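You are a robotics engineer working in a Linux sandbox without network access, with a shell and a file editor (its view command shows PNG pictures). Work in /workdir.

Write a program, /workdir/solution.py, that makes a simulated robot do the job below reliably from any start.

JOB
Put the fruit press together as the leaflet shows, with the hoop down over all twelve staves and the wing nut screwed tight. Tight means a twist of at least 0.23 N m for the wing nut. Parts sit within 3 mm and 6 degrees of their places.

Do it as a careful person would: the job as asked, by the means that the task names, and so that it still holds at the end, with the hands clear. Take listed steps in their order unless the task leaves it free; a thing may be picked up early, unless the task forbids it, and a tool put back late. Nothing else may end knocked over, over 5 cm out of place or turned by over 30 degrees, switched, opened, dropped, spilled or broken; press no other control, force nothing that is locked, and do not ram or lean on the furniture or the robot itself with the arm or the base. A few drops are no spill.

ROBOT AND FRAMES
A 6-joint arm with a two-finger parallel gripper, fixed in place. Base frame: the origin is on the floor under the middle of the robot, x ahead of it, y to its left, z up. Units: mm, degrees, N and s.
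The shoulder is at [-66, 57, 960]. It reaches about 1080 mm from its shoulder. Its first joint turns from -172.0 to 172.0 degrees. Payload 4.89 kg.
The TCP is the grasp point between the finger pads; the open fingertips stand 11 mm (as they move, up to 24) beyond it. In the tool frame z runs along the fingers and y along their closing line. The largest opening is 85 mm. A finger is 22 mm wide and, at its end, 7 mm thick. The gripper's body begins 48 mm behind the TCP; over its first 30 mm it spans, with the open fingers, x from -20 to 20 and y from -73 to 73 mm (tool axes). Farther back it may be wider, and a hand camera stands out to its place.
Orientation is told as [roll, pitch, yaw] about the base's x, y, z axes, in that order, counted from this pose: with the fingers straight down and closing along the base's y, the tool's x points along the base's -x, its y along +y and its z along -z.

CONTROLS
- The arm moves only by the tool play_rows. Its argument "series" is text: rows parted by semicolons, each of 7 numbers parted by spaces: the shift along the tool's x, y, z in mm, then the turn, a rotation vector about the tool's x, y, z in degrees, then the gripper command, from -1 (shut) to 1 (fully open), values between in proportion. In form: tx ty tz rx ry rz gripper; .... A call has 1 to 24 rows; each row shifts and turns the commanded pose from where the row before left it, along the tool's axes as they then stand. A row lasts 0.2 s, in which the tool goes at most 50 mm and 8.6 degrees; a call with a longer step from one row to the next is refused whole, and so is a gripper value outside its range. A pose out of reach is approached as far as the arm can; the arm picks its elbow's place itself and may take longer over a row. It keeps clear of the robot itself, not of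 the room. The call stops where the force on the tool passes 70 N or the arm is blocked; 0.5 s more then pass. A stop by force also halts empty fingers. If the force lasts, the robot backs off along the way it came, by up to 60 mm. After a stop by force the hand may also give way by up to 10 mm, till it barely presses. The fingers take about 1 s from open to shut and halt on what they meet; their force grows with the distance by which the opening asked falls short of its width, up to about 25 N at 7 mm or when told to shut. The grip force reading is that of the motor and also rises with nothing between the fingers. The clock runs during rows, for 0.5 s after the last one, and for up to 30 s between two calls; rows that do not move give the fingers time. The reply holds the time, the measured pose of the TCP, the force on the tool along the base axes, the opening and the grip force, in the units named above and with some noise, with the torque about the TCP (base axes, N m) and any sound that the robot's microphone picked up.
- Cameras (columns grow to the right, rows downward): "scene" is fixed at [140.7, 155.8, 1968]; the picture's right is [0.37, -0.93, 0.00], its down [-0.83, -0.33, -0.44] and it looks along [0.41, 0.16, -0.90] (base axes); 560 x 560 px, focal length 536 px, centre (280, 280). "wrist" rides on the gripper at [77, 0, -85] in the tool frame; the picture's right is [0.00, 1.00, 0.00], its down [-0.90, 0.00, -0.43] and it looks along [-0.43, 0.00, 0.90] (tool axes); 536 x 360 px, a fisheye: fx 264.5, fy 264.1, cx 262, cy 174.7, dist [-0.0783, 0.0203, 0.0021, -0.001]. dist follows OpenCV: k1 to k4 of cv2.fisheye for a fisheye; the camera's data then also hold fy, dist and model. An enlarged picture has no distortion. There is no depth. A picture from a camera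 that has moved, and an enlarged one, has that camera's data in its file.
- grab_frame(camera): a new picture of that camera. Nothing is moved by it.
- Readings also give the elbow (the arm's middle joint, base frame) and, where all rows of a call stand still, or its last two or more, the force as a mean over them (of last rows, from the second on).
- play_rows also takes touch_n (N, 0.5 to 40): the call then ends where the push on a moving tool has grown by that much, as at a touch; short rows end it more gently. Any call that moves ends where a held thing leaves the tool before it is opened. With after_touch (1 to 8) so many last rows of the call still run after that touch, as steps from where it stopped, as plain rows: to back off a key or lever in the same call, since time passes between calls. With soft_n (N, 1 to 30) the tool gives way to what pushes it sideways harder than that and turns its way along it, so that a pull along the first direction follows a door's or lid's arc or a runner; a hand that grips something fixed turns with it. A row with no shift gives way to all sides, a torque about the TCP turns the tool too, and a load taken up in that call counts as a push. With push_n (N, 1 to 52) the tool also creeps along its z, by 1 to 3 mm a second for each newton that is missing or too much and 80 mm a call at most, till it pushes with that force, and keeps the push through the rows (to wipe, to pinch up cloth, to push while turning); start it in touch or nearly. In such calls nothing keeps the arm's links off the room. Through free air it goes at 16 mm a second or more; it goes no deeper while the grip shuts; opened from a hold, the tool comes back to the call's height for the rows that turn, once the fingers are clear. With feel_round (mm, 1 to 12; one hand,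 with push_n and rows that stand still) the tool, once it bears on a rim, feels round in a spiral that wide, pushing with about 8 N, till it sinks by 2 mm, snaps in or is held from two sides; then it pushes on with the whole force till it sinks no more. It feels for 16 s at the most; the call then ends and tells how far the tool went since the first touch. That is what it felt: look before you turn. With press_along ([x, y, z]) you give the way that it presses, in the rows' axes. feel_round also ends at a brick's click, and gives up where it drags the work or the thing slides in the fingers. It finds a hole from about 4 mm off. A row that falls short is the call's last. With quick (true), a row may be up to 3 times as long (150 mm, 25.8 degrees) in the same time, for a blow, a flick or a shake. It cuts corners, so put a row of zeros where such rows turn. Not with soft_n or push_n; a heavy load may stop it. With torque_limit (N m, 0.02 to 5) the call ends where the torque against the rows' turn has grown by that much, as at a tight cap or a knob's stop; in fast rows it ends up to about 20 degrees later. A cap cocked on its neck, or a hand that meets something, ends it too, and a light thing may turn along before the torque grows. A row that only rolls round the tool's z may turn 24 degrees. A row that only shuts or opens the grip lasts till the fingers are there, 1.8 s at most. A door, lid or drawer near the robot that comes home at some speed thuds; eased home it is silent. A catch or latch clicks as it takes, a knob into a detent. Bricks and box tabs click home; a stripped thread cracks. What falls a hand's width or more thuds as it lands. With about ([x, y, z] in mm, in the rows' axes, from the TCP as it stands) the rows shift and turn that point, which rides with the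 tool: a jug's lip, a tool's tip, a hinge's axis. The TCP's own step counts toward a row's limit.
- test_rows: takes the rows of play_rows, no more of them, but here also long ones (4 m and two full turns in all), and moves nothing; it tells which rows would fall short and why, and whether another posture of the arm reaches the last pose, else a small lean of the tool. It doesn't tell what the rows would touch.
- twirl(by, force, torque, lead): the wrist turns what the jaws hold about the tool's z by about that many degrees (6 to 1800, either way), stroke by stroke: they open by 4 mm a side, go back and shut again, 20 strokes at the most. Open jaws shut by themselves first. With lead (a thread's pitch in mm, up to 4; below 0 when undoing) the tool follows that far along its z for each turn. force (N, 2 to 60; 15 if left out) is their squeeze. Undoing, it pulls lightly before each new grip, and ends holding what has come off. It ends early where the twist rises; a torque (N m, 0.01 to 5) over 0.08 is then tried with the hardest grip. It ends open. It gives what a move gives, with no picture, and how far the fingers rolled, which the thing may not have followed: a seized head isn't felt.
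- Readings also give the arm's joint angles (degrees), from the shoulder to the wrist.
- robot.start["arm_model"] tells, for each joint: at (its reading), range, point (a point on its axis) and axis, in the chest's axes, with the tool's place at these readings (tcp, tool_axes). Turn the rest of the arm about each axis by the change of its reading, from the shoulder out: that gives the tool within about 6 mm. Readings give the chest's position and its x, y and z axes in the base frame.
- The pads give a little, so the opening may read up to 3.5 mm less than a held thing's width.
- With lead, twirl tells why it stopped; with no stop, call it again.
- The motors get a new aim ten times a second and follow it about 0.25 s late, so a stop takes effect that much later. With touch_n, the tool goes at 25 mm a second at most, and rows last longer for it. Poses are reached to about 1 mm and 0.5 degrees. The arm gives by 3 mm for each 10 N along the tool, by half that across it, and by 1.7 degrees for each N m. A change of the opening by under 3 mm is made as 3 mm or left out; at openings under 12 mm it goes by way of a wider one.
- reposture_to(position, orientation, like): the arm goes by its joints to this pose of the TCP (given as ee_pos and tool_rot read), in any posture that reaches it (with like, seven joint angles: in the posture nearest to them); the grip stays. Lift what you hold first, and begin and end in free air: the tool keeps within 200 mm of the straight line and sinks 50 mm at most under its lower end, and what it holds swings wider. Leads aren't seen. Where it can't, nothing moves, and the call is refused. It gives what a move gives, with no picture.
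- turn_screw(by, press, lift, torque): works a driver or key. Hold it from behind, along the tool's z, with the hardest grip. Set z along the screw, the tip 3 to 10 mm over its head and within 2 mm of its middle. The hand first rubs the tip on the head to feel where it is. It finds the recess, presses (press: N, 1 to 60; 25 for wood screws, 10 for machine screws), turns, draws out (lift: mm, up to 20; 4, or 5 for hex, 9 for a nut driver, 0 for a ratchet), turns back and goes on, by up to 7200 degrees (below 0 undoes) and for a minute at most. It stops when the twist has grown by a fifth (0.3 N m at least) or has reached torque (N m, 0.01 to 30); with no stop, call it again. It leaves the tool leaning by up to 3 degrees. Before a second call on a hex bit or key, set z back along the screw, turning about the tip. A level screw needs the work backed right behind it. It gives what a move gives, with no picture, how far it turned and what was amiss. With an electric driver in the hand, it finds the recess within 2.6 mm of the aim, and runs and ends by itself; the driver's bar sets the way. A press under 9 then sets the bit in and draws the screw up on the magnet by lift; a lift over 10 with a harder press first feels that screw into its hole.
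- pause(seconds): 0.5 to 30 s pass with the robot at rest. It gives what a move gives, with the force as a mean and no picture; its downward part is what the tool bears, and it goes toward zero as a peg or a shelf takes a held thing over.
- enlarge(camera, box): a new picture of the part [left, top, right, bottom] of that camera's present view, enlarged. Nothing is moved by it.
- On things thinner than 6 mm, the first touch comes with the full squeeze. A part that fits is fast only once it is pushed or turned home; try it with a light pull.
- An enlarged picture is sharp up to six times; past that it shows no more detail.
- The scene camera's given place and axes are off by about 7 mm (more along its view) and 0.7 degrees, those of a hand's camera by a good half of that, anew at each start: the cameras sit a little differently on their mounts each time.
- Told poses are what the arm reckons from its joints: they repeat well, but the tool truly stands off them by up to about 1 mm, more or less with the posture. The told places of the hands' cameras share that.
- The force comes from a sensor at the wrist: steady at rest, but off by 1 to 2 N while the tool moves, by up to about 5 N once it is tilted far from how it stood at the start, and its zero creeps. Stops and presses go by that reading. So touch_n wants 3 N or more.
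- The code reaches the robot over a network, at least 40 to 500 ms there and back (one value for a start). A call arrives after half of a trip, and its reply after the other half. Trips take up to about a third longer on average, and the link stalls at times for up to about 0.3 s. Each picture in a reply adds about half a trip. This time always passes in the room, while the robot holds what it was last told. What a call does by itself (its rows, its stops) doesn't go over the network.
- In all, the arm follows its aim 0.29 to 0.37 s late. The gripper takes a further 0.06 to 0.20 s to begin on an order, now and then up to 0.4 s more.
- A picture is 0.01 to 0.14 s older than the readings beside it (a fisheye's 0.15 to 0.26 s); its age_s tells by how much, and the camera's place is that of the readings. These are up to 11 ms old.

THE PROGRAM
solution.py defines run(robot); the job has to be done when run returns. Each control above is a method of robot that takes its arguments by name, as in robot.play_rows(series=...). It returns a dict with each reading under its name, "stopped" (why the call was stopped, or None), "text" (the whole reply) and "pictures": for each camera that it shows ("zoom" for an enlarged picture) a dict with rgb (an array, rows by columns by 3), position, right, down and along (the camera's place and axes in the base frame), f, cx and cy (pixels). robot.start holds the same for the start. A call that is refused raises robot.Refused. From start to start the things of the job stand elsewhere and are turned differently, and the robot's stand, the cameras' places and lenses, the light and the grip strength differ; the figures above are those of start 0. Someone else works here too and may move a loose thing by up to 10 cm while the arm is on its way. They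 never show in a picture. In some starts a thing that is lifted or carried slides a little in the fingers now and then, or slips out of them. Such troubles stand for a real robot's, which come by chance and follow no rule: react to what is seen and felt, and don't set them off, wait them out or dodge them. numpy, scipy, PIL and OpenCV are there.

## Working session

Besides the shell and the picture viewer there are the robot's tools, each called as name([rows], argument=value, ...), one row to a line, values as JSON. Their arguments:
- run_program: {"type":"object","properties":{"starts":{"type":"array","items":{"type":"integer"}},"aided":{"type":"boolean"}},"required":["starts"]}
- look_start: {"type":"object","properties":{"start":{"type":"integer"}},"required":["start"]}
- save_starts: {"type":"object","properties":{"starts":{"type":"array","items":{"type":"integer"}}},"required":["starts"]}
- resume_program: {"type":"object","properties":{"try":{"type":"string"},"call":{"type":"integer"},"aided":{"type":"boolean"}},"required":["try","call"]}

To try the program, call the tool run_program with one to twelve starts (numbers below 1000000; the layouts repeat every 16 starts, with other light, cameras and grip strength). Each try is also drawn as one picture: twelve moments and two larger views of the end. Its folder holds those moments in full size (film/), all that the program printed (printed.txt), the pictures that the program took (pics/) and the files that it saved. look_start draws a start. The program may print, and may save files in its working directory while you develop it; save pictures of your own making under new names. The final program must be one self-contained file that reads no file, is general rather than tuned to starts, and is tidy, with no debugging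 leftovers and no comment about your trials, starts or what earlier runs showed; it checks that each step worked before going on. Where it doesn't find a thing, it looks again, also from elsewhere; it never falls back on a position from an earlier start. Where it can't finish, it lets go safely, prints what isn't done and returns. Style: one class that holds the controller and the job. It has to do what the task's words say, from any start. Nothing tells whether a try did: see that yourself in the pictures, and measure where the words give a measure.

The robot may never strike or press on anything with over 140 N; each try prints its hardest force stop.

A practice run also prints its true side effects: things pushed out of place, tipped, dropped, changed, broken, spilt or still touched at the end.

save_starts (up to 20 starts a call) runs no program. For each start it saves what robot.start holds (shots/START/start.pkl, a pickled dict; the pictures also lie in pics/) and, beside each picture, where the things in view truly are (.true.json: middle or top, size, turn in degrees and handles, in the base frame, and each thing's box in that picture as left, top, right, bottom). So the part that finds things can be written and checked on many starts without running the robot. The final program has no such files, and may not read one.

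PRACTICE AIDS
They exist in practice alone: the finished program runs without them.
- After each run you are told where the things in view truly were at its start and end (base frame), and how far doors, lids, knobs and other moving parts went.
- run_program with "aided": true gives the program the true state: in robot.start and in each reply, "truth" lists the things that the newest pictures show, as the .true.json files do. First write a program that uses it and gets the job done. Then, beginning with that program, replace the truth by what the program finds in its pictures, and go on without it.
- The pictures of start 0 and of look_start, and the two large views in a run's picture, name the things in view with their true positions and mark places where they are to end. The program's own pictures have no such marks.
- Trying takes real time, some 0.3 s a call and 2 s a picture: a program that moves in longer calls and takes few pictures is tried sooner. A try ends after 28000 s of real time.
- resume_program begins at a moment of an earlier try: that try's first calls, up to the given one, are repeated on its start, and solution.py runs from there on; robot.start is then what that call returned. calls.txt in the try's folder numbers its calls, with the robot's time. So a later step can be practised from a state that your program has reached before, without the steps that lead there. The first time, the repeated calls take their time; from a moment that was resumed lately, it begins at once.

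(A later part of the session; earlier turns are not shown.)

```bash
cd /workdir; ls; ls runs | tail -20; wc -l src/*.py solution.py
```

```text
pics
runs
shots
solution.py
src
start0
work
016_start1
017_start0
018_start15
018_start5
018_start6
018_start9
019_start15
020_start101
020_start102
020_start105
020_start111
021_start102
022_start101
022_start105
022_start111
022_start112
022_start113
022_start114
022_start115
022_start119
   417 src/a_vision.py
   788 src/b_robot.py
   117 src/dev.py
  1322 solution.py
  2644 total
```

```bash
cd /workdir; cat src/b_robot.py
```

```text
# --------------------------------------------------------------------------- hand and arm

DOWNWARD = np.diag([-1.0, 1.0, -1.0])
OPEN = 85.0


def pointing(yaw, tilt):
    """The tool's axes: fingers down, the hand leaning by tilt to its camera's side, which is -x
    at yaw 0."""
    return turn([0, 0, yaw]) @ turn([0, -tilt, 0]) @ DOWNWARD


def fingertip(width):
    """How far the fingertips stand beyond the TCP."""
    return np.sqrt(57.5 ** 2 - (width / 2 - 5.5) ** 2) - 33


@lru_cache(maxsize=None)
def hand_solids(width):
    half, tip = width / 2, fingertip(width)
    crank = np.radians(30) - np.arcsin((half - 5.5) / 57.5)
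    knuckle = np.array([30.6 + 32 * np.cos(crank), -84 + 32 * np.sin(crank)])
    finger = [(-11, 11, half, half + 7.5, tip - 38, tip), (-11, 11, half, half + 14, tip - 45, tip - 16),
              (-14, 14, half + 2, half + 31, tip - 58, tip - 33), (-14, 14, 25, knuckle[0], -92, -72)]
    finger += [(-14, 14, y - 7, y + 7, z - 7, z + 7)
               for y, z in np.linspace(knuckle, [half + 25.5, tip - 52], 5)]
    finger += [(-20, 20, y - 6, y + 6, z - 7, z + 7)
               for y, z in np.linspace([12.7, -78], [half + 7, tip - 45], 5)]
    return finger + [(x0, x1, -y1, -y0, z0, z1) for x0, x1, y0, y1, z0, z1 in finger] + [
        (-20, 20, -32, 32, -80, -52), (0, 38, -242, -75), (62, 103, -14, 14, -116, -76),
        (30, 70, -14, 14, -135, -100), (-70, -38, -15, 15, -128, -88)]


@lru_cache(maxsize=None)
def hand_skin(width):
    return skin(hand_solids(width), 9.0)


def read_arm(start):
    """The arm's joints, without the one that does not move."""
    model = {name: np.array(value) for name, value in start["arm_model"].items()}
    moving = np.linalg.norm(model["axis"], axis=1) > 0.5
    return SimpleNamespace(
        chest=frame(start["chest position"], np.array(start["chest axes"]).T), moving=moving,
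        at=model["at"][moving], points=model["point"][moving], axes=model["axis"][moving],
        limits=model["range"][moving] + [14, -14], tool=frame(model["tcp"], model["tool_axes"].T))


def chain(arm, angles):
    """The joints' points and axes and the tool's pose at these angles."""
    pose, points, axes = arm.chest, [], []
    for point, axis, angle in zip(arm.points, arm.axes, angles - arm.at):
        points.append(carry(pose, point))
        axes.append(pose[:3, :3] @ axis)
        rotation = turn(axis * angle)
        pose = pose @ frame(point - rotation @ point, rotation)
    return np.array(points), np.array(axes), pose @ arm.tool


def polar(arm, point):
    """A point's distance and bearing from the arm's first axis."""
    x, y = np.asarray(point)[:2] - carry(arm.chest, arm.points[0])[:2]
    return np.hypot(x, y), np.degrees(np.arctan2(y, x))


def wrist_yaw(arm, pose):
    """The tool's yaw, counted so that the last joint stays within its range."""
    neutral = polar(arm, pose[:3, 3])[1] - 15
    return neutral + wrap(yaw_of(pose) - neutral)


def posture(arm, pose):
    """The joint angles that reach the pose well within their ranges, or None."""
    home = arm.chest @ arm.tool
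    swing = polar(arm, pose[:3, 3])[1] - polar(arm, home[:3, 3])[1]
    angles = arm.at + [swing, 0, 0, 0, 0, swing - wrist_yaw(arm, pose) + wrist_yaw(arm, home)]
    for _ in range(14):
        points, axes, tool = chain(arm, angles)
        miss = np.r_[pose[:3, 3] - tool[:3, 3], 5 * turn_vector(pose[:3, :3] @ tool[:3, :3].T)]
        if np.linalg.norm(miss) < 1:
            return angles if 30 < abs(angles[4]) < 150 else None
        slopes = np.c_[np.radians(np.cross(axes, tool[:3, 3] - points)), 5 * axes]
        step = np.linalg.solve(slopes @ slopes.T + 0.02 * np.eye(6), slopes @ miss)
        angles = np.clip(angles + step / max(1, np.abs(step).max() / 25), *arm.limits.T)
    return None


def wrist_points(arm, angles):
    """Points along the middle of the forearm and the wrist."""
    points, axes, _ = chain(arm, angles)
    corners = [*points[2:5], points[5] - 100 * axes[5]]
    return np.vstack([np.linspace(a, b, 6) for a, b in zip(corners, corners[1:])])


def keep_shoulder_off(arm, edge):
    """Limits the first joint, so that the shoulder's housing stays short of the table's edge at x."""
    reach = (edge - 15 - carry(arm.chest, arm.points[0])[0]) / 190
    arm.limits[0, 0] = -np.degrees(np.arcsin(np.clip(reach, 0.58, 1)))


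def steps_between(start, goal, length, angle):
    """Poses from start to goal in a straight line, no farther apart than this length and angle."""
    shift, twist = goal[:3, 3] - start[:3, 3], turn_vector(start[:3, :3].T @ goal[:3, :3])
    count = int(max(np.linalg.norm(shift) / length, np.linalg.norm(twist) / angle)) + 1
    return [frame(start[:3, 3] + shift * i / count, start[:3, :3] @ turn(twist * i / count))
            for i in range(1, count + 1)]


def series(start, poses, opening):
    """The rows that lead from start through the poses."""
    changes = [inverse(before) @ after for before, after in zip([start, *poses], poses)]
    rows = [[*change[:3, 3], *turn_vector(change[:3, :3]), 2 * opening / OPEN - 1] for change in changes]
    return "; ".join(" ".join(f"{value:.4f}" for value in row) for row in rows)


# ---------------------------------------------------------------------------------- the job

def grip(width, opening, height, tilts, yaws=range(0, 360, 15), back=0.0, side=0.0):
    """How a part is held: its width, the opening on the way to it, the height of the fingers'
    lowest corner over its underside, the hand's possible tilts and yaws, and how far the
    fingertips stand from its axis, away from the camera and along the closing line."""
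    return SimpleNamespace(width=width, opening=opening, height=height, tilts=tilts, yaws=yaws,
                           back=back, side=side)


def hold(part, how, yaw, tilt):
    """The tool's pose for this grip on a part; the yaw counts from the part's own."""
    rotation = pointing(0, tilt)
    tips = np.array([how.back, how.side, how.height + 11 * abs(np.sin(np.radians(tilt)))])
    return part @ upright([0, 0, 0], yaw) @ frame(tips - fingertip(how.width) * rotation[:, 2], rotation)


def step(name, kind, seat, entry, how):
    """A step of the leaflet: the part's seat on the pan and the height at which it is threaded.
    The nut comes to rest on the thread, over its seat."""
    return SimpleNamespace(name=name, kind=kind, seat=seat, entry=entry, how=how,
                           rest=seat[2, 3] + 9.5 * (kind == "nut"))


def leaflet():
    def on_spindle(name, kind, z, how):
        return step(name, kind, upright([0, 0, z]), SPINDLE_TOP, how)

    steps = [on_spindle("strainer disc", "strainer", PAN_FLOOR, grip(24, 44, 5.5, (40,), back=5)),
             on_spindle("ram", "ram", 45, grip(42, 62, 65, (30, 35), back=5))]
    for i in range(12):
        seat = upright([0, 0, 0], 90 + 30 * i) @ upright([SOCKET_RADIUS, 0, PAN_FLOOR], 90)
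        steps.append(step(f"stave {i + 1}", "stave", seat, SOCKET_TOP, grip(10, 28, 80, (25,), (0, 180), back=5)))
    steps.append(step("hoop", "hoop", upright([0, 0, 134]), 147, grip(5, 20, 16.5, (0, 10), side=71.5)))
    for i, tilts in enumerate([(28, 35), (10, 25, 35), (10, 25, 35)]):
        steps.append(on_spindle(f"block {i + 1}", "block", 135 + 18 * i, grip(54, 70, 2, tilts, back=7)))
    steps.append(on_spindle("washer", "washer", 189, grip(40, 56, 1.5, (0, 10, 25))))
    steps.append(on_spindle("wing nut", "nut", 199, grip(28, 44, 4, (0, 8, 15, 25), (0, 28, 152, 180, 208, 332))))
    return steps


def overlap(part, kind, pose):
    """Whether a part of this kind and pose would stand where a known part does."""
    return apart(part.pose, pose) < 0.6 * (SHAPES[part.kind].radius + SHAPES[kind].radius)


def wall(x, y, z, half_width, height=600):
    """A body that leans back from a line on the table, as the leaflet does."""
    return frame([x, y, z], turn([0, 20, 0])), [(0, 200, -half_width, half_width, -100, height)]


SEEN, LIKELY = 0.42, 0.32
TIGHT = 0.45
PROBES = ((0, 0), (0, 0), (1, 0), (-1, 0), (0, 1), (0, -1), (2, 0), (-2, 0), (0, 0), (3, 0), (-3, 0))
SMALL = ("block", "washer", "nut")
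YAWS = {"pan": np.arange(0, 30, 5.0), "stave": np.arange(0, 180, 15.0), "nut": np.arange(0, 180, 12.0)}
RACK_RAILS, RACK_BOARD = (-30, 30, -14, 14, 0, 18), (-40, 40, -64, 64, -BOARD, 0)


class Stuck(Exception):
    """The job cannot go on."""


class Slipped(Exception):
    """The held part has left the fingers."""


class FruitPress:
    """Drives the robot and assembles the press."""

    def __init__(self, robot):
        self.robot = robot
        self.arm = read_arm(robot.start)
        keep_shoulder_off(self.arm, 0)
        self.note(robot.start)
        self.aim, self.opening = self.tool, OPEN
        self.lens = make_view(robot.start["pictures"]["wrist"])
        self.camera = inverse(self.tool) @ self.lens.told
        self.mount = np.zeros(6)
        self.level = self.arm.chest[2, 3] - 60
        self.pan = None
        self.steps = leaflet()
        self.loose, self.seated = [], []
        self.rack, self.leaflet = [], []
        self.held = None

    # ------------------------------------------------------------------------------ motion

    def note(self, reply):
        rotation = Rotation.from_euler("xyz", reply["tool_rot"], degrees=True).as_matrix()
        self.tool = frame(reply["ee_pos"], rotation @ DOWNWARD)
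        self.width = reply["gripper_width"]
        self.force, self.moment = np.array(reply["force"]), np.array(reply["moment"])
        self.angles = np.array(reply["joint angles"])[self.arm.moving]

    def play(self, poses, **options):
        """Moves through the poses; tells whether the last one was reached."""
        for first in range(0, len(poses), 24):
            batch = poses[first:first + 24]
            reply = self.robot.play_rows(series=series(self.aim, batch, self.opening), **options)
            self.aim = batch[-1]
            self.note(reply)
            short = reply["stopped"] or np.linalg.norm(self.tool[:3, 3] - self.aim[:3, 3]) > 8
            if short:
                self.aim = self.tool
            if self.held and self.width < 0.6 * self.held.width:
                self.held = None
                raise Slipped
            if short:
                return False
        return True

    def go(self, *goals, stride=35.0, **options):
        """Moves in straight lines through the goals and comes to rest."""
        poses = []
        for start, goal in zip([self.aim, *goals], goals):
            poses += steps_between(start, goal, stride, 8.0)
        return self.play(poses + [goals[-1]] * 2, **options)

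    def set_jaws(self, opening):
        self.opening = opening
        self.play([self.aim] * 3)

    def within_reach(self, pose):
        """The nearest pose on the same bearing that the arm reaches."""
        radius, bearing = polar(self.arm, pose[:3, 3])
        way = turn([0, 0, bearing]) @ [np.sign(500 - radius), 0, 0]
        for length in range(0, 400, 15):
            if posture(self.arm, shifted(pose, way * length)) is not None:
                return shifted(pose, way * length)
        return pose

    def overhead(self, pose):
        """The pose raised till the hand and what it holds pass over the spindle and the leaflet."""
        points = hand_skin(10 if self.held else self.opening)
        if self.held:
            points = np.vstack([points, carry(self.held.pose, skin(SHAPES[self.held.kind].solids, 30))])
        lowest = carry(pose, np.vstack([points, hand_skin(10)]))[:, 2].min()
        pose = shifted(pose, [0, 0, max(self.level + SPINDLE_TOP + 20 - lowest, 0)])
        while distance(self.leaflet, carry(pose, points)).min() < 12:
            pose = shifted(pose, [0, 0, 15])
        return pose

    def route(self, goal, *onward):
        """A way up, across over everything and down to the goal, from which the arm gets on to
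        the onward poses as well; None if there is none."""
        rise, fall = (self.within_reach(self.overhead(pose)) for pose in (self.aim, goal))
        first, last = posture(self.arm, rise), posture(self.arm, fall)
        if last is None:
            return None
        first = self.angles if first is None else first
        count = int(max(apart(rise, fall) / 100, np.abs(last - first).max() / 23)) + 1
        for bulge in (0, 12, 25) if count > 1 else (0,):
            across = [first + share * (last - first) + bulge * np.sin(np.pi * share) * np.array([0, 1, -1, 0, 0, 0])
                      for share in np.arange(1, count) / count]
            way = [rise, *(self.within_reach(self.overhead(chain(self.arm, angles)[2])) for angles in across),
                   fall, goal]
            if "would fall short" not in self.robot.test_rows(series=series(self.aim, [*way, *onward], OPEN)):
                return way
        return None

    def travel(self, plans):
        """Takes the first plan that the arm can follow. A plan is a goal and poses that have to be
        within reach from there. Returns the plan's number once at its goal, else None."""
        for number, plan in enumerate(islice(plans, 12)):
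            way = self.route(*plan)
            if way:
                return number if self.go(*way, stride=40.0) else None
        return None

    # ------------------------------------------------------------------------------ seeing

    def look(self, point, radius):
        """An enlarged picture of the surroundings of a point."""
        camera = nudged(self.tool @ self.camera, self.mount)
        half = max(45.0, self.lens.f * np.arctan(radius / np.linalg.norm(point - camera[:3, 3])))
        size = np.array(self.lens.rgb.shape[1::-1])
        middle = np.clip(project(self.lens, point, camera), 0, size)
        box = np.r_[np.maximum(middle - half, 0), np.minimum(middle + half, size)]
        picture = self.robot.enlarge(camera="wrist", box=[int(v) for v in box])["pictures"]["zoom"]
        return make_view(picture, self.mount, [(self.tool, hand_solids(round(self.width)))])

    def vantages(self, point, away, slant, swing, aside):
        """Poses from which the camera sees the point, best first. It comes from the robot's side,
        swung round from there and slanting as asked, as far as the arm's reach allows."""
        bearing, sight = polar(self.arm, point)[1] + swing, turn([0, -18, 0])[:, 2]
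        point = point + turn([0, 0, bearing]) @ [0, aside, 0]
        options = product(range(-10, 50, 5), range(-90, 91, 30))
        for other, veer in sorted(options, key=lambda option: abs(option[0] - slant) + 0.7 * abs(option[1])):
            rotation = pointing(bearing + veer, other - 18)
            pose = self.overhead(frame(point - rotation @ (self.camera[:3, 3] + away * sight), rotation))
            if posture(self.arm, pose) is not None:
                yield [pose]

    def view_of(self, point, radius, away, slant=10, swing=0, aside=0):
        self.travel(self.vantages(point, away, slant, swing, aside))
        view = self.look(point, radius)
< truncated lines 315-492 >
...(self.rack) > 8:
            x, y = (np.sort([pose[axis, 3] for pose in self.rack]) for axis in (0, 1))
            self.leaflet = [wall(x[-2] + 60, y[1] - 238, self.level, 202, 310)]
            keep_shoulder_off(self.arm, x[1] - 112)

    # ------------------------------------------------------------------------------ picking

    def room(self, tool, opening, bodies):
        """How far the hand and the wrist stay from the bodies; None if the arm does not reach."""
        angles = posture(self.arm, tool)
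        if angles is None:
            return None
        bodies = [body for body in bodies if apart(body[0], tool) < 380] + self.leaflet
        hand = carry(tool, hand_skin(opening))
        return min(distance(bodies, hand).min(), distance(bodies, wrist_points(self.arm, angles)).min() - 58,
                   np.inf if hand[:, 2].min() > self.level else hand[:, 2].min() - self.level)

    def awkwardness(self, tool, opening, bodies, lift):
        """Small for a pose with room around it in which the hand comes from the robot's side."""
        room = self.room(tool, opening, bodies)
        if room is None or posture(self.arm, shifted(tool, [0, 0, lift])) is None:
            return np.inf
        return 1000 * (room < 0) + 3 * max(0, 18 - room) + 0.1 * (180 - lean_of(tool)) \
            + 0.06 * abs(wrap(yaw_of(tool) - 0.7 * polar(self.arm, tool[:3, 3])[1]))

    def obstacles(self, part):
        """What the hand has to keep off when it takes this part."""
        x, y, z = part.pose[:3, 3]
        behind = wall(max(self.leaflet[0][0][0, 3], x + SHAPES[part.kind].radius + 8), y, self.level, 2000)
        rack = [RACK_RAILS] + [RACK_BOARD] * int(z < self.level + 2)
        return self.bodies(part) + [behind] + [(pose, rack) for pose in self.rack if part.kind != "stave"]

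    def approach(self, part, how):
        """Goes over the part, set for the best grip that the arm can take; yaws that have failed
        on the part are avoided. Returns that grip's yaw and tilt, or None."""
        bodies = self.obstacles(part)
        options = sorted(
            (self.awkwardness(hold(part.pose, how, yaw, tilt), how.opening, bodies, 45)
             + 100 * sum(abs(wrap(yaw_of(part.pose) + yaw - failed, 180)) < 25 for failed in part.balked), yaw, tilt)
            for yaw in how.yaws for tilt in how.tilts)
        goals = [hold(part.pose, how, yaw, tilt) for cost, yaw, tilt in options if cost < np.inf]
        self.opening = how.opening
        chosen = self.travel([shifted(goal, [0, 0, SHAPES[part.kind].height - how.height + 25]), goal]
                             for goal in goals)
        return None if chosen is None else options[chosen][1:]

    def grasp(self, part, how, yaw, tilt):
        """Comes down on the part from above, grips and lifts it; tells whether it is in the hand."""
        goal, above = hold(part.pose, how, yaw, tilt), [0, 0, SHAPES[part.kind].height - how.height + 12]
        self.go(shifted(goal, above))
        if not self.go(goal, touch_n=5) and self.tool[2, 3] < goal[2, 3] + 4:
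            self.go(shifted(self.aim, [0, 0, 2]))
        if self.tool[2, 3] < goal[2, 3] + 6.5:
            self.set_jaws(0)
            if abs(self.width - how.width + 1) < 3.5:
                self.loose = [other for other in self.loose if other is not part]
                taken = inverse(self.tool) @ part.pose
                self.held = SimpleNamespace(kind=part.kind, pose=taken, taken=taken, width=self.width, part=part)
                self.go(shifted(self.aim, [0, 0, 35]), stride=12)
                return True
            self.set_jaws(how.opening)
        part.balked.append(yaw_of(goal))
        self.go(shifted(self.aim, above))
        return False

    def pick(self, step):
        """Takes up a loose part for this step; tells whether it is in the hand."""
        how, model = step.how, SHAPES[step.kind]
        part, first_view = self.find(step.kind)
        angles = self.approach(part, how)
        if angles is None:
            return False
        view = self.look(carry(part.pose, [0, 0, model.height / 2]), max(model.radius, model.height / 2) + 20)
        _, pose = self.refit([first_view, view], step.kind, part.pose, self.bodies(part))
        if support([view], step.kind, pose, self.bodies(part)) < LIKELY:
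            return False
        change = np.linalg.norm(turn_vector(part.pose[:3, :3].T @ pose[:3, :3]))
        part.pose = pose
        return change < 12 and self.grasp(part, how, *angles)

    def put_back(self):
        """Sets the held part down where it was taken from."""
        part, width = self.held.part, self.held.width
        goal = part.pose @ inverse(self.held.pose)
        self.travel([[shifted(goal, [0, 0, 45])]])
        self.go(shifted(self.aim, [0, 0, self.level - 5 - (self.aim @ self.held.pose)[2, 3]]), touch_n=5)
        self.release(width)
        self.loose.append(part)

    # ------------------------------------------------------------------------------ placing

    def over_seat(self, step, yaw, z):
        """The tool's pose that holds the part upright over its seat, with its underside at z."""
        return self.pan @ upright([*step.seat[:2, 3], z], yaw) @ inverse(self.held.pose)

    def bring(self, step):
        """Takes the held part over its seat, turned so that the hand has most room. Returns the
        part's yaw on the pan, or None."""
        bodies, seat = self.bodies()[len(self.seated) + 1:], step.seat[2, 3]
        yaws = yaw_of(step.seat) + np.array([0, 180]) if step.kind == "stave" else np.arange(0, 360, 15)
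        yaws = sorted(yaws, key=lambda yaw: self.awkwardness(
            self.over_seat(step, yaw, seat), step.how.opening, bodies, step.entry - seat + 20))
        chosen = self.travel([self.over_seat(step, yaw, z) for z in (SPINDLE_TOP + 25, seat - 15)] for yaw in yaws)
        return None if chosen is None else yaws[chosen]

    def measure_held(self):
        """Measures how the part lies in the fingers, through which it may have slid."""
        kind, pose = self.held.kind, self.tool @ self.held.taken
        height = SHAPES[kind].height
        view = self.look(carry(pose, [0, 0, height / 2 - 5]), max(SHAPES[kind].radius, height / 2) + 20)
        spread = {"stave": [0.4, 0.7, 2, 0.5, 1, 0.5], "hoop": [1.5, 1, 2, 2, 2, 0],
                  "nut": [1.5, 0.7, 2, 1, 2, 3]}.get(kind, [1.5, 0.7, 2, 0.7, 2, 0])
        pivot = carry(inverse(pose) @ self.tool, [0, 0, 15])
        score, pose = max((refine([view], kind.replace("stave", "held stave"), shifted(pose, [0, 0, -slide]),
                                  spread, self.press_bodies(), pivot)
                           for slide in range(0, 29 if height > 50 else 15, 7)), key=lambda option: option[0])
        if score > LIKELY:
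            self.held.pose = inverse(self.tool) @ pose

    def measure_pan(self, step):
        """Measures the pan from where the hand stands; tells whether it was where it had been."""
        return self.track_pan(self.look(carry(self.pan, [*step.seat[:2, 3] / 2, SOCKET_TOP]), 110))

    def rise(self, step, pose):
        """How far a part with this pose stands over the place where it should come to rest."""
        return pose[2, 3] - self.pan[2, 3] - step.rest

    def lower(self, step, yaw, probe):
        """Lowers the held part by touch, slowly through its entry; tells whether it went in."""
        aside = (self.pan @ upright([0, 0, 0], yaw))[:3, :2] @ probe * (1.3 if step.kind == "stave" else 2.2)
        heights = [*np.arange(4, -4, -1.0) + step.entry, *np.linspace(step.entry - 4, step.rest - 15, 8)]
        poses = [shifted(self.over_seat(step, yaw, z), aside) for z in heights]
        if self.go(shifted(poses[0], [0, 0, 8]), poses[0], touch_n=6):
            self.play(poses, touch_n=5)
        depth, gap = step.entry - step.rest, self.rise(step, self.tool @ self.held.pose)
        if 2.5 < gap < depth - 6:
            self.go(poses[-1], touch_n=12)
        return self.rise(step, self.tool @ self.held.pose) < np.clip(depth - 8, 4, 10)

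    def place(self, step):
        """Sets the held part on its seat. Where it catches, it is lifted, measured anew and tried
        a little aside. Tells whether it got there."""
        for probe in PROBES:
            yaw = self.bring(step)
            if yaw is None:
                continue
            self.measure_held()
            if not self.measure_pan(step):
                self.refind_pan()
            elif self.lower(step, yaw, probe):
                return True
        return False

    def release(self, width):
        self.held = None
        self.set_jaws(width + 10)
        self.go(shifted(self.aim, [0, 0, 25]), stride=12)

    def locate(self, step):
        """Looks at the press; returns the pose of the step's part on or over its seat, or None."""
        slant, rises, yaws, spread = 20, (0, 12), [0], [0.5, 0.5, 3, 0, 0, 0]
        if step.kind == "stave":
            slant, rises, spread = 40, [0], [0.5, 0.5, 0.3, 0.8, 0.8, 0]
        elif step.kind == "hoop":
            spread[3:5] = 2, 2
        elif step.kind == "nut":
            yaws, spread[5] = range(0, 180, 20), 4
        for swing in (0, 70, -70):
            view = self.view_of(carry(self.pan, [0, 0, 100]), 125, 300, slant, swing)
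            if not self.track_pan(view):
                view = self.refind_pan()
            others = self.press_bodies()[:len(self.seated)]
            score, pose = max((refine([view], step.kind, self.pan @ step.seat @ upright([0, 0, rise], yaw),
                                      spread, others) for rise, yaw in product(rises, yaws)),
                              key=lambda option: option[0])
            if score > SEEN:
                return pose
        return None

    def retake(self, step, pose):
        """Takes hold of a part that has stuck over its seat; tells whether it is in the hand."""
        part = SimpleNamespace(kind=step.kind, pose=pose, score=1.0, balked=[])
        angles = self.approach(part, step.how)
        return angles is not None and self.grasp(part, step.how, *angles)

    def fit_in(self, step):
        """Brings a part to the step's seat and checks that it is there; the nut only to the thread."""
        stuck_high = None
        for _ in range(8):
            try:
                if not (self.retake(step, stuck_high) if stuck_high is not None else self.pick(step)):
                    stuck_high = None
                    continue
                if not self.place(step):
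                    self.put_back()
                    continue
                self.release(step.how.width)
            except Slipped:
                self.opening = step.how.opening
            self.seated.append(step)
            stuck_high = self.locate(step)
            if stuck_high is not None and self.rise(step, stuck_high) < 4:
                return stuck_high
            self.seated.pop()
        raise Stuck(f"the {step.name} could not be seated")

    # ----------------------------------------------------------------------------- the nut

    def roll(self, angle, stride, goal=None, **options):
        """Rolls the hand about its own axis, clockwise from above if positive, on its way to goal."""
        count = int(np.ceil(abs(angle) / stride))
        places = np.linspace(self.aim[:3, 3], (self.aim if goal is None else goal)[:3, 3], count + 1)
        return self.play([frame(places[i], self.aim[:3, :3] @ turn([0, 0, angle * i / count]))
                          for i in range(1, count + 1)], **options)

    def spin(self, start, first_turn):
        """Turns the gripped nut on by half turns; tells whether it has met resistance."""
        for angle in [first_turn] + [180] * 7:
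            if not self.roll(angle, 20, shifted(start, [0, 0, -2]), torque_limit=0.12):
                return True
            self.set_jaws(80)
            self.aim = frame(self.tool[:3, 3], self.aim[:3, :3])
            self.roll(-180, 23, start)
            self.set_jaws(0)
        return False

    def twist(self, idle, span):
        """Turns the gripped nut slowly on, the fingers coming to bear on its wings; tells whether
        it got tight within this span."""
        while span > 0:
            lack = TIGHT - (self.moment[2] - idle)
            if lack < 0:
                return True
            angle = np.clip(1.5 + lack / 0.08, 2, 6)
            self.roll(angle, 2)
            span -= angle
        return False

    def tighten(self, step, nut):
        """Screws the nut down and twists it tight."""
        last_yaw = polar(self.arm, nut[:3, 3])[1] - 75
        snug = False
        for _ in range(10):
            down = self.rise(step, nut) < -5.5
            first_turn = (yaw_of(nut) - last_yaw) % 180
            start = hold(upright([*self.pan[:2, 3], self.level + step.seat[2, 3] + 4]),
                         step.how, last_yaw + first_turn, 0)
            self.opening = step.how.opening
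            if self.travel([[shifted(start, [0, 0, 45])]]) is None:
                continue
            self.go(start, touch_n=5)
            idle = self.moment[2]
            self.set_jaws(0)
            tight = False
            if snug and down:
                tight = self.twist(idle, first_turn + 90)
            elif snug:
                self.roll(first_turn - 210, 20, torque_limit=0.3)
                snug = False
            else:
                snug = self.spin(start, first_turn + 1)
            self.release(step.how.opening)
            nut = self.locate(step)
            if nut is None:
                raise Stuck("the wing nut is no longer to be seen on the spindle")
            if tight and self.rise(step, nut) < -5.5:
                return
        raise Stuck("the wing nut did not get tight")

    # ----------------------------------------------------------------------------- the job

    def withdraw(self):
        """Puts down what is still held, and takes the open hand up and clear of the press."""
        with suppress(Slipped, self.robot.Refused):
            if self.held:
                self.put_back()
        self.held, self.opening = None, max(self.width, self.opening)
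        self.go(shifted(self.overhead(self.aim), [0, 0, 30]))

    def assemble(self):
        try:
            if self.pan is None:
                self.find_pan()
                self.survey(dict.fromkeys(step.kind for step in self.steps))
                self.note_surroundings()
            for step in self.steps[len(self.seated):]:
                pose = self.fit_in(step)
            self.tighten(self.steps[-1], pose)
            print("The press is assembled and its wing nut is tight.")
        except (Stuck, self.robot.Refused) as trouble:
            undone = [step.name for step in self.steps[len(self.seated):]] + ["tightening the wing nut"]
            print(f"Stopped: {trouble}. Not done: {', '.join(undone)}.")
        self.withdraw()


def run(robot):
    FruitPress(robot).assemble()
```

```bash
cd /workdir; sed -n 312,496p src/b_robot.py
```

```text
    def view_of(self, point, radius, away, slant=10, swing=0, aside=0):
        self.travel(self.vantages(point, away, slant, swing, aside))
        view = self.look(point, radius)
        view.spot, view.half = point, radius
        return view

    def press_bodies(self):
        bodies = [(self.pan, SHAPES["pan"].solids + SHAPES["spout"].solids)]
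        return bodies + [(self.pan @ done.seat, SHAPES[done.kind].solids) for done in self.seated]

    def bodies(self, without=None):
        """The press and the loose parts."""
        return self.press_bodies() + [(part.pose, SHAPES[part.kind].solids)
                                      for part in self.loose if part is not without]

    # ----------------------------------------------------------------------------- the pan

    def spot_pan(self, view, centre, half, levels, others=()):
        """The pan's likeliest pose in one view, with its support."""
        options = [(0.0, None)]
        for _, rough in scan(view, "pan", centre, half, levels, YAWS["pan"], pixel=2.5, count=2):
            nearby = rough[2, 3] + np.array([-6, 0, 6])
            for _, pose in scan(view, "pan", rough[:3, 3], 8, nearby, YAWS["pan"], count=1):
                bodies = [(pose @ seat, solids) for seat, solids in others]
                pose = fit([view], "pan", pose, [3, 3, 6, 0, 0, 3], bodies)
                options.append((support([view], "pan", pose, bodies), pose))
        return max(options, key=lambda option: option[0])

    def calibrate(self, rough):
        """Measures the pan and the camera's mount from all round; tells whether the views agree."""
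        views, poses = [], []
        for stand in ((330, 10, -75), (300, 15, -20, -150), (260, 35, -10), (300, 15, 20, 150), (280, 25, 70)):
            view = self.view_of(carry(rough, [0, 0, 70]), 140, *stand)
            score, pose = self.spot_pan(view, rough[:3, 3], 110, [rough[2, 3]])
            if score > SEEN:
                views, poses, rough = views + [view], poses + [pose], pose
        if len(views) < 4:
            return False
        slopes = np.vstack([np.c_[np.eye(3), -view.told[:3, :3]] for view in views] + [0.2 * np.eye(6)[3:]])
        places = np.r_[np.concatenate([pose[:3, 3] for pose in poses]), np.zeros(3)]
        solution = np.linalg.lstsq(slopes, places, rcond=None)[0]
        mount = np.r_[solution[3:], np.zeros(3)]
        for view in views:
            view.pose = nudged(view.told, mount)
        pan = fit(views, "pan", upright(solution[:3], yaw_of(rough)), [3, 3, 5, 0, 0, 3],
                  reaches=(2.0, 1.4, 1.0, 0.7, 0.5), mount=mount)
        if min(support([view], "pan", pan) for view in views) < SEEN:
            return False
        self.mount, self.level = mount, pan[2, 3]
        self.pan = max((pan @ upright([0, 0, 0], angle) for angle in range(0, 360, 30)),
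                       key=lambda pose: support(views, "spout", pose))
        self.leaflet = [wall(pan[0, 3] + 120, pan[1, 3], self.level, 235, 310)]
        keep_shoulder_off(self.arm, pan[0, 3] - 235)
        return True

    def find_pan(self):
        for x, y in ((500, 250), (500, -100), (450, 600), (320, 250), (680, 250), (680, -100), (650, 550)):
            spot = carry(self.arm.chest, [x, y, self.level - self.arm.chest[2, 3]])
            view = self.view_of(spot, 300, 440)
            score, rough = self.spot_pan(view, spot, 220, self.level + np.arange(-60, 61, 12))
            if score > SEEN and (self.calibrate(rough) or self.calibrate(rough)):
                return
        raise Stuck("the pan was not found")

    def hiding_pan(self):
        """What may hide the pan: the seated parts and the held one."""
        held = [(self.tool @ self.held.pose, SHAPES[self.held.kind].solids)] if self.held else []
        return self.press_bodies()[1:] + held

    def track_pan(self, view):
        """Measures the pan anew; tells whether the view shows it where it was."""
        expected = upright([*self.pan[:2, 3], self.level], yaw_of(self.pan))
        score, pose = refine([view], "pan", expected, [1.5, 1.5, 0.3, 0, 0, 0.8], self.hiding_pan())
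        if score > SEEN:
            self.pan = pose
        return score > SEEN

    def refind_pan(self):
        """Finds the pan after it was moved, and returns the view that shows it."""
        seated = [(done.seat, SHAPES[done.kind].solids) for done in self.seated]
        for swing in (0, 60, -60, 30):
            view = self.view_of(carry(self.pan, [0, 0, 60]), 240, 420, 10, swing)
            score, pose = self.spot_pan(view, self.pan[:3, 3], 130, [self.level], seated)
            if score > LIKELY:
                self.pan = max((upright([*pose[:2, 3], self.level], yaw_of(pose) + angle)
                                for angle in range(0, 360, 30)),
                               key=lambda pan: support([view], "spout", pan)
                               - abs(wrap(yaw_of(pan) - yaw_of(self.pan))) / 200)
                if self.track_pan(view):
                    return view
        raise Stuck("the pan is no longer to be seen")

    # ---------------------------------------------------------------------- the loose parts

    def refit(self, views, kind, pose, others):
        """The support and pose of a part near this pose: on the table, on a board or, if it is
        small, leaning on a board's edge."""
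        twist = 4 if kind in YAWS else 0
        flat = [upright([*pose[:2, 3], self.level + rise], yaw_of(pose)) for rise in (0, BOARD, BOARD / 2)]
        options = [refine(views, kind, start, [2.5, 2.5, 0.4, 0, 0, twist], others, tries=1) for start in flat[:2]]
        score, found = max(options, key=lambda option: option[0])
        leans = lean_of(pose) > 3
        if kind in SMALL and (leans or score < 0.7):
            rival, leaning = refine(views, kind, pose if leans else flat[2], [2, 2, 2, 8, 8, twist],
                                    others, np.array([0, 0, SHAPES[kind].height]))
            if lean_of(leaning) > 5 and rival > score + (0.06 if len(views) > 1 or not leans else -0.2):
                return rival, leaning
        return score, found

    def take_stock(self, views, kinds):
        """Searches the views for parts of these kinds and notes those that two views bear out.
        A single kind is searched for more keenly."""
        press, found, keen = self.press_bodies(), [], len(kinds) == 1
        for kind in kinds:
            guesses = [guess for view in views for guess in scan(
                view, kind, view.spot, view.half, self.level + np.array([0, BOARD]), YAWS.get(kind, (0.0,)),
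                count=24 if keen or kind == "stave" else 6)]
            tried = []
            for score, pose in sorted(guesses, key=lambda guess: -guess[0]):
                showing = [view for view in views if len(outline(view, kind, pose, press)[0]) > 15
                           and np.linalg.norm(view.spot[:2] - pose[:2, 3]) < 1.2 * view.half]
                if score > (0.28 if keen else 0.38) and len(tried) < 40 and len(showing) > 1 and apart(pose, self.pan) > 100 and all(
                        apart(pose, other) > 5 for other in tried) and all(
                        part.score < 0.55 or not overlap(part, kind, pose) for part in found + self.loose):
                    tried.append(pose)
                    score, pose = self.refit(showing, kind, pose, press)
                    found.append(SimpleNamespace(kind=kind, pose=pose, score=score, balked=[]))
        for part in sorted(found, key=lambda part: -part.score):
            wanted = sum(step.kind == part.kind for step in self.steps[len(self.seated):])
            known = sum(other.kind == part.kind for other in self.loose)
            if part.score > LIKELY and known < wanted and not any(
                    overlap(other, part.kind, part.pose) for other in self.loose):
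                self.loose.append(part)

    def survey(self, kinds, forward=0, swing=0):
        """Sweeps the table to both sides of the pan."""
        spots = [self.pan[:3, 3] + [forward - 20, side, 0] for side in np.arange(-440, 500, 155)]
        if self.tool[1, 3] > self.pan[1, 3]:
            spots.reverse()
        self.take_stock([self.view_of(spot, 240, 400, 5, swing) for spot in spots], kinds)

    def review(self, part):
        """Looks at a part and at its neighbours and notes what has moved. Returns the view, or
        None if the part is not where it was."""
        spot = carry(part.pose, [0, 0, SHAPES[part.kind].height / 2])
        view = self.view_of(spot, 110 if part.kind == "stave" else 190, 330)
        missing = []
        for other in self.loose:
            if other is part or (other.kind != "stave" and apart(other.pose, part.pose) < view.half):
                score, pose = self.refit([view], other.kind, other.pose, self.bodies(other))
                if score > LIKELY:
                    other.pose = pose
                else:
                    missing.append(other)
        if apart(self.pan, part.pose) < view.half + 40 and not self.track_pan(view):
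            self.refind_pan()
        if missing:
            self.loose = [other for other in self.loose if all(other is not gone for gone in missing)]
            views = [self.view_of(spot, 230, 400, 5, swing) for swing in (-50, 50)]
            self.take_stock(views, dict.fromkeys(gone.kind for gone in missing))
        return None if any(part is gone for gone in missing) else view

    def find(self, kind):
        """The nearest loose part of this kind, with a fresh view of it."""
        sweeps = [(0, 0), (110, 40), (-110, -40), (60, -60)]
        for _ in range(20):
            parts = [part for part in self.loose if part.kind == kind]
            if parts:
                part = min(parts, key=lambda part: polar(self.arm, part.pose[:3, 3])[0])
                view = self.review(part)
                if view:
                    return part, view
            elif sweeps:
                self.survey([kind], *sweeps.pop(0))
        raise Stuck(f"no {kind} was found")

    def note_surroundings(self):
        """Notes the staves' rack, the leaflet behind it and the pan, and the table's edge before it."""
        staves = [part.pose for part in self.loose if part.kind == "stave"]
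        self.rack = [pose for pose in staves if sum(apart(pose, other) < 66 for other in staves) > 2]
        if len(self.rack) > 8:
            x, y = (np.sort([pose[axis, 3] for pose in self.rack]) for axis in (0, 1))
            self.leaflet = [wall(x[-2] + 60, y[1] - 238, self.level, 202, 310)]
            keep_shoulder_off(self.arm, x[1] - 112)
```

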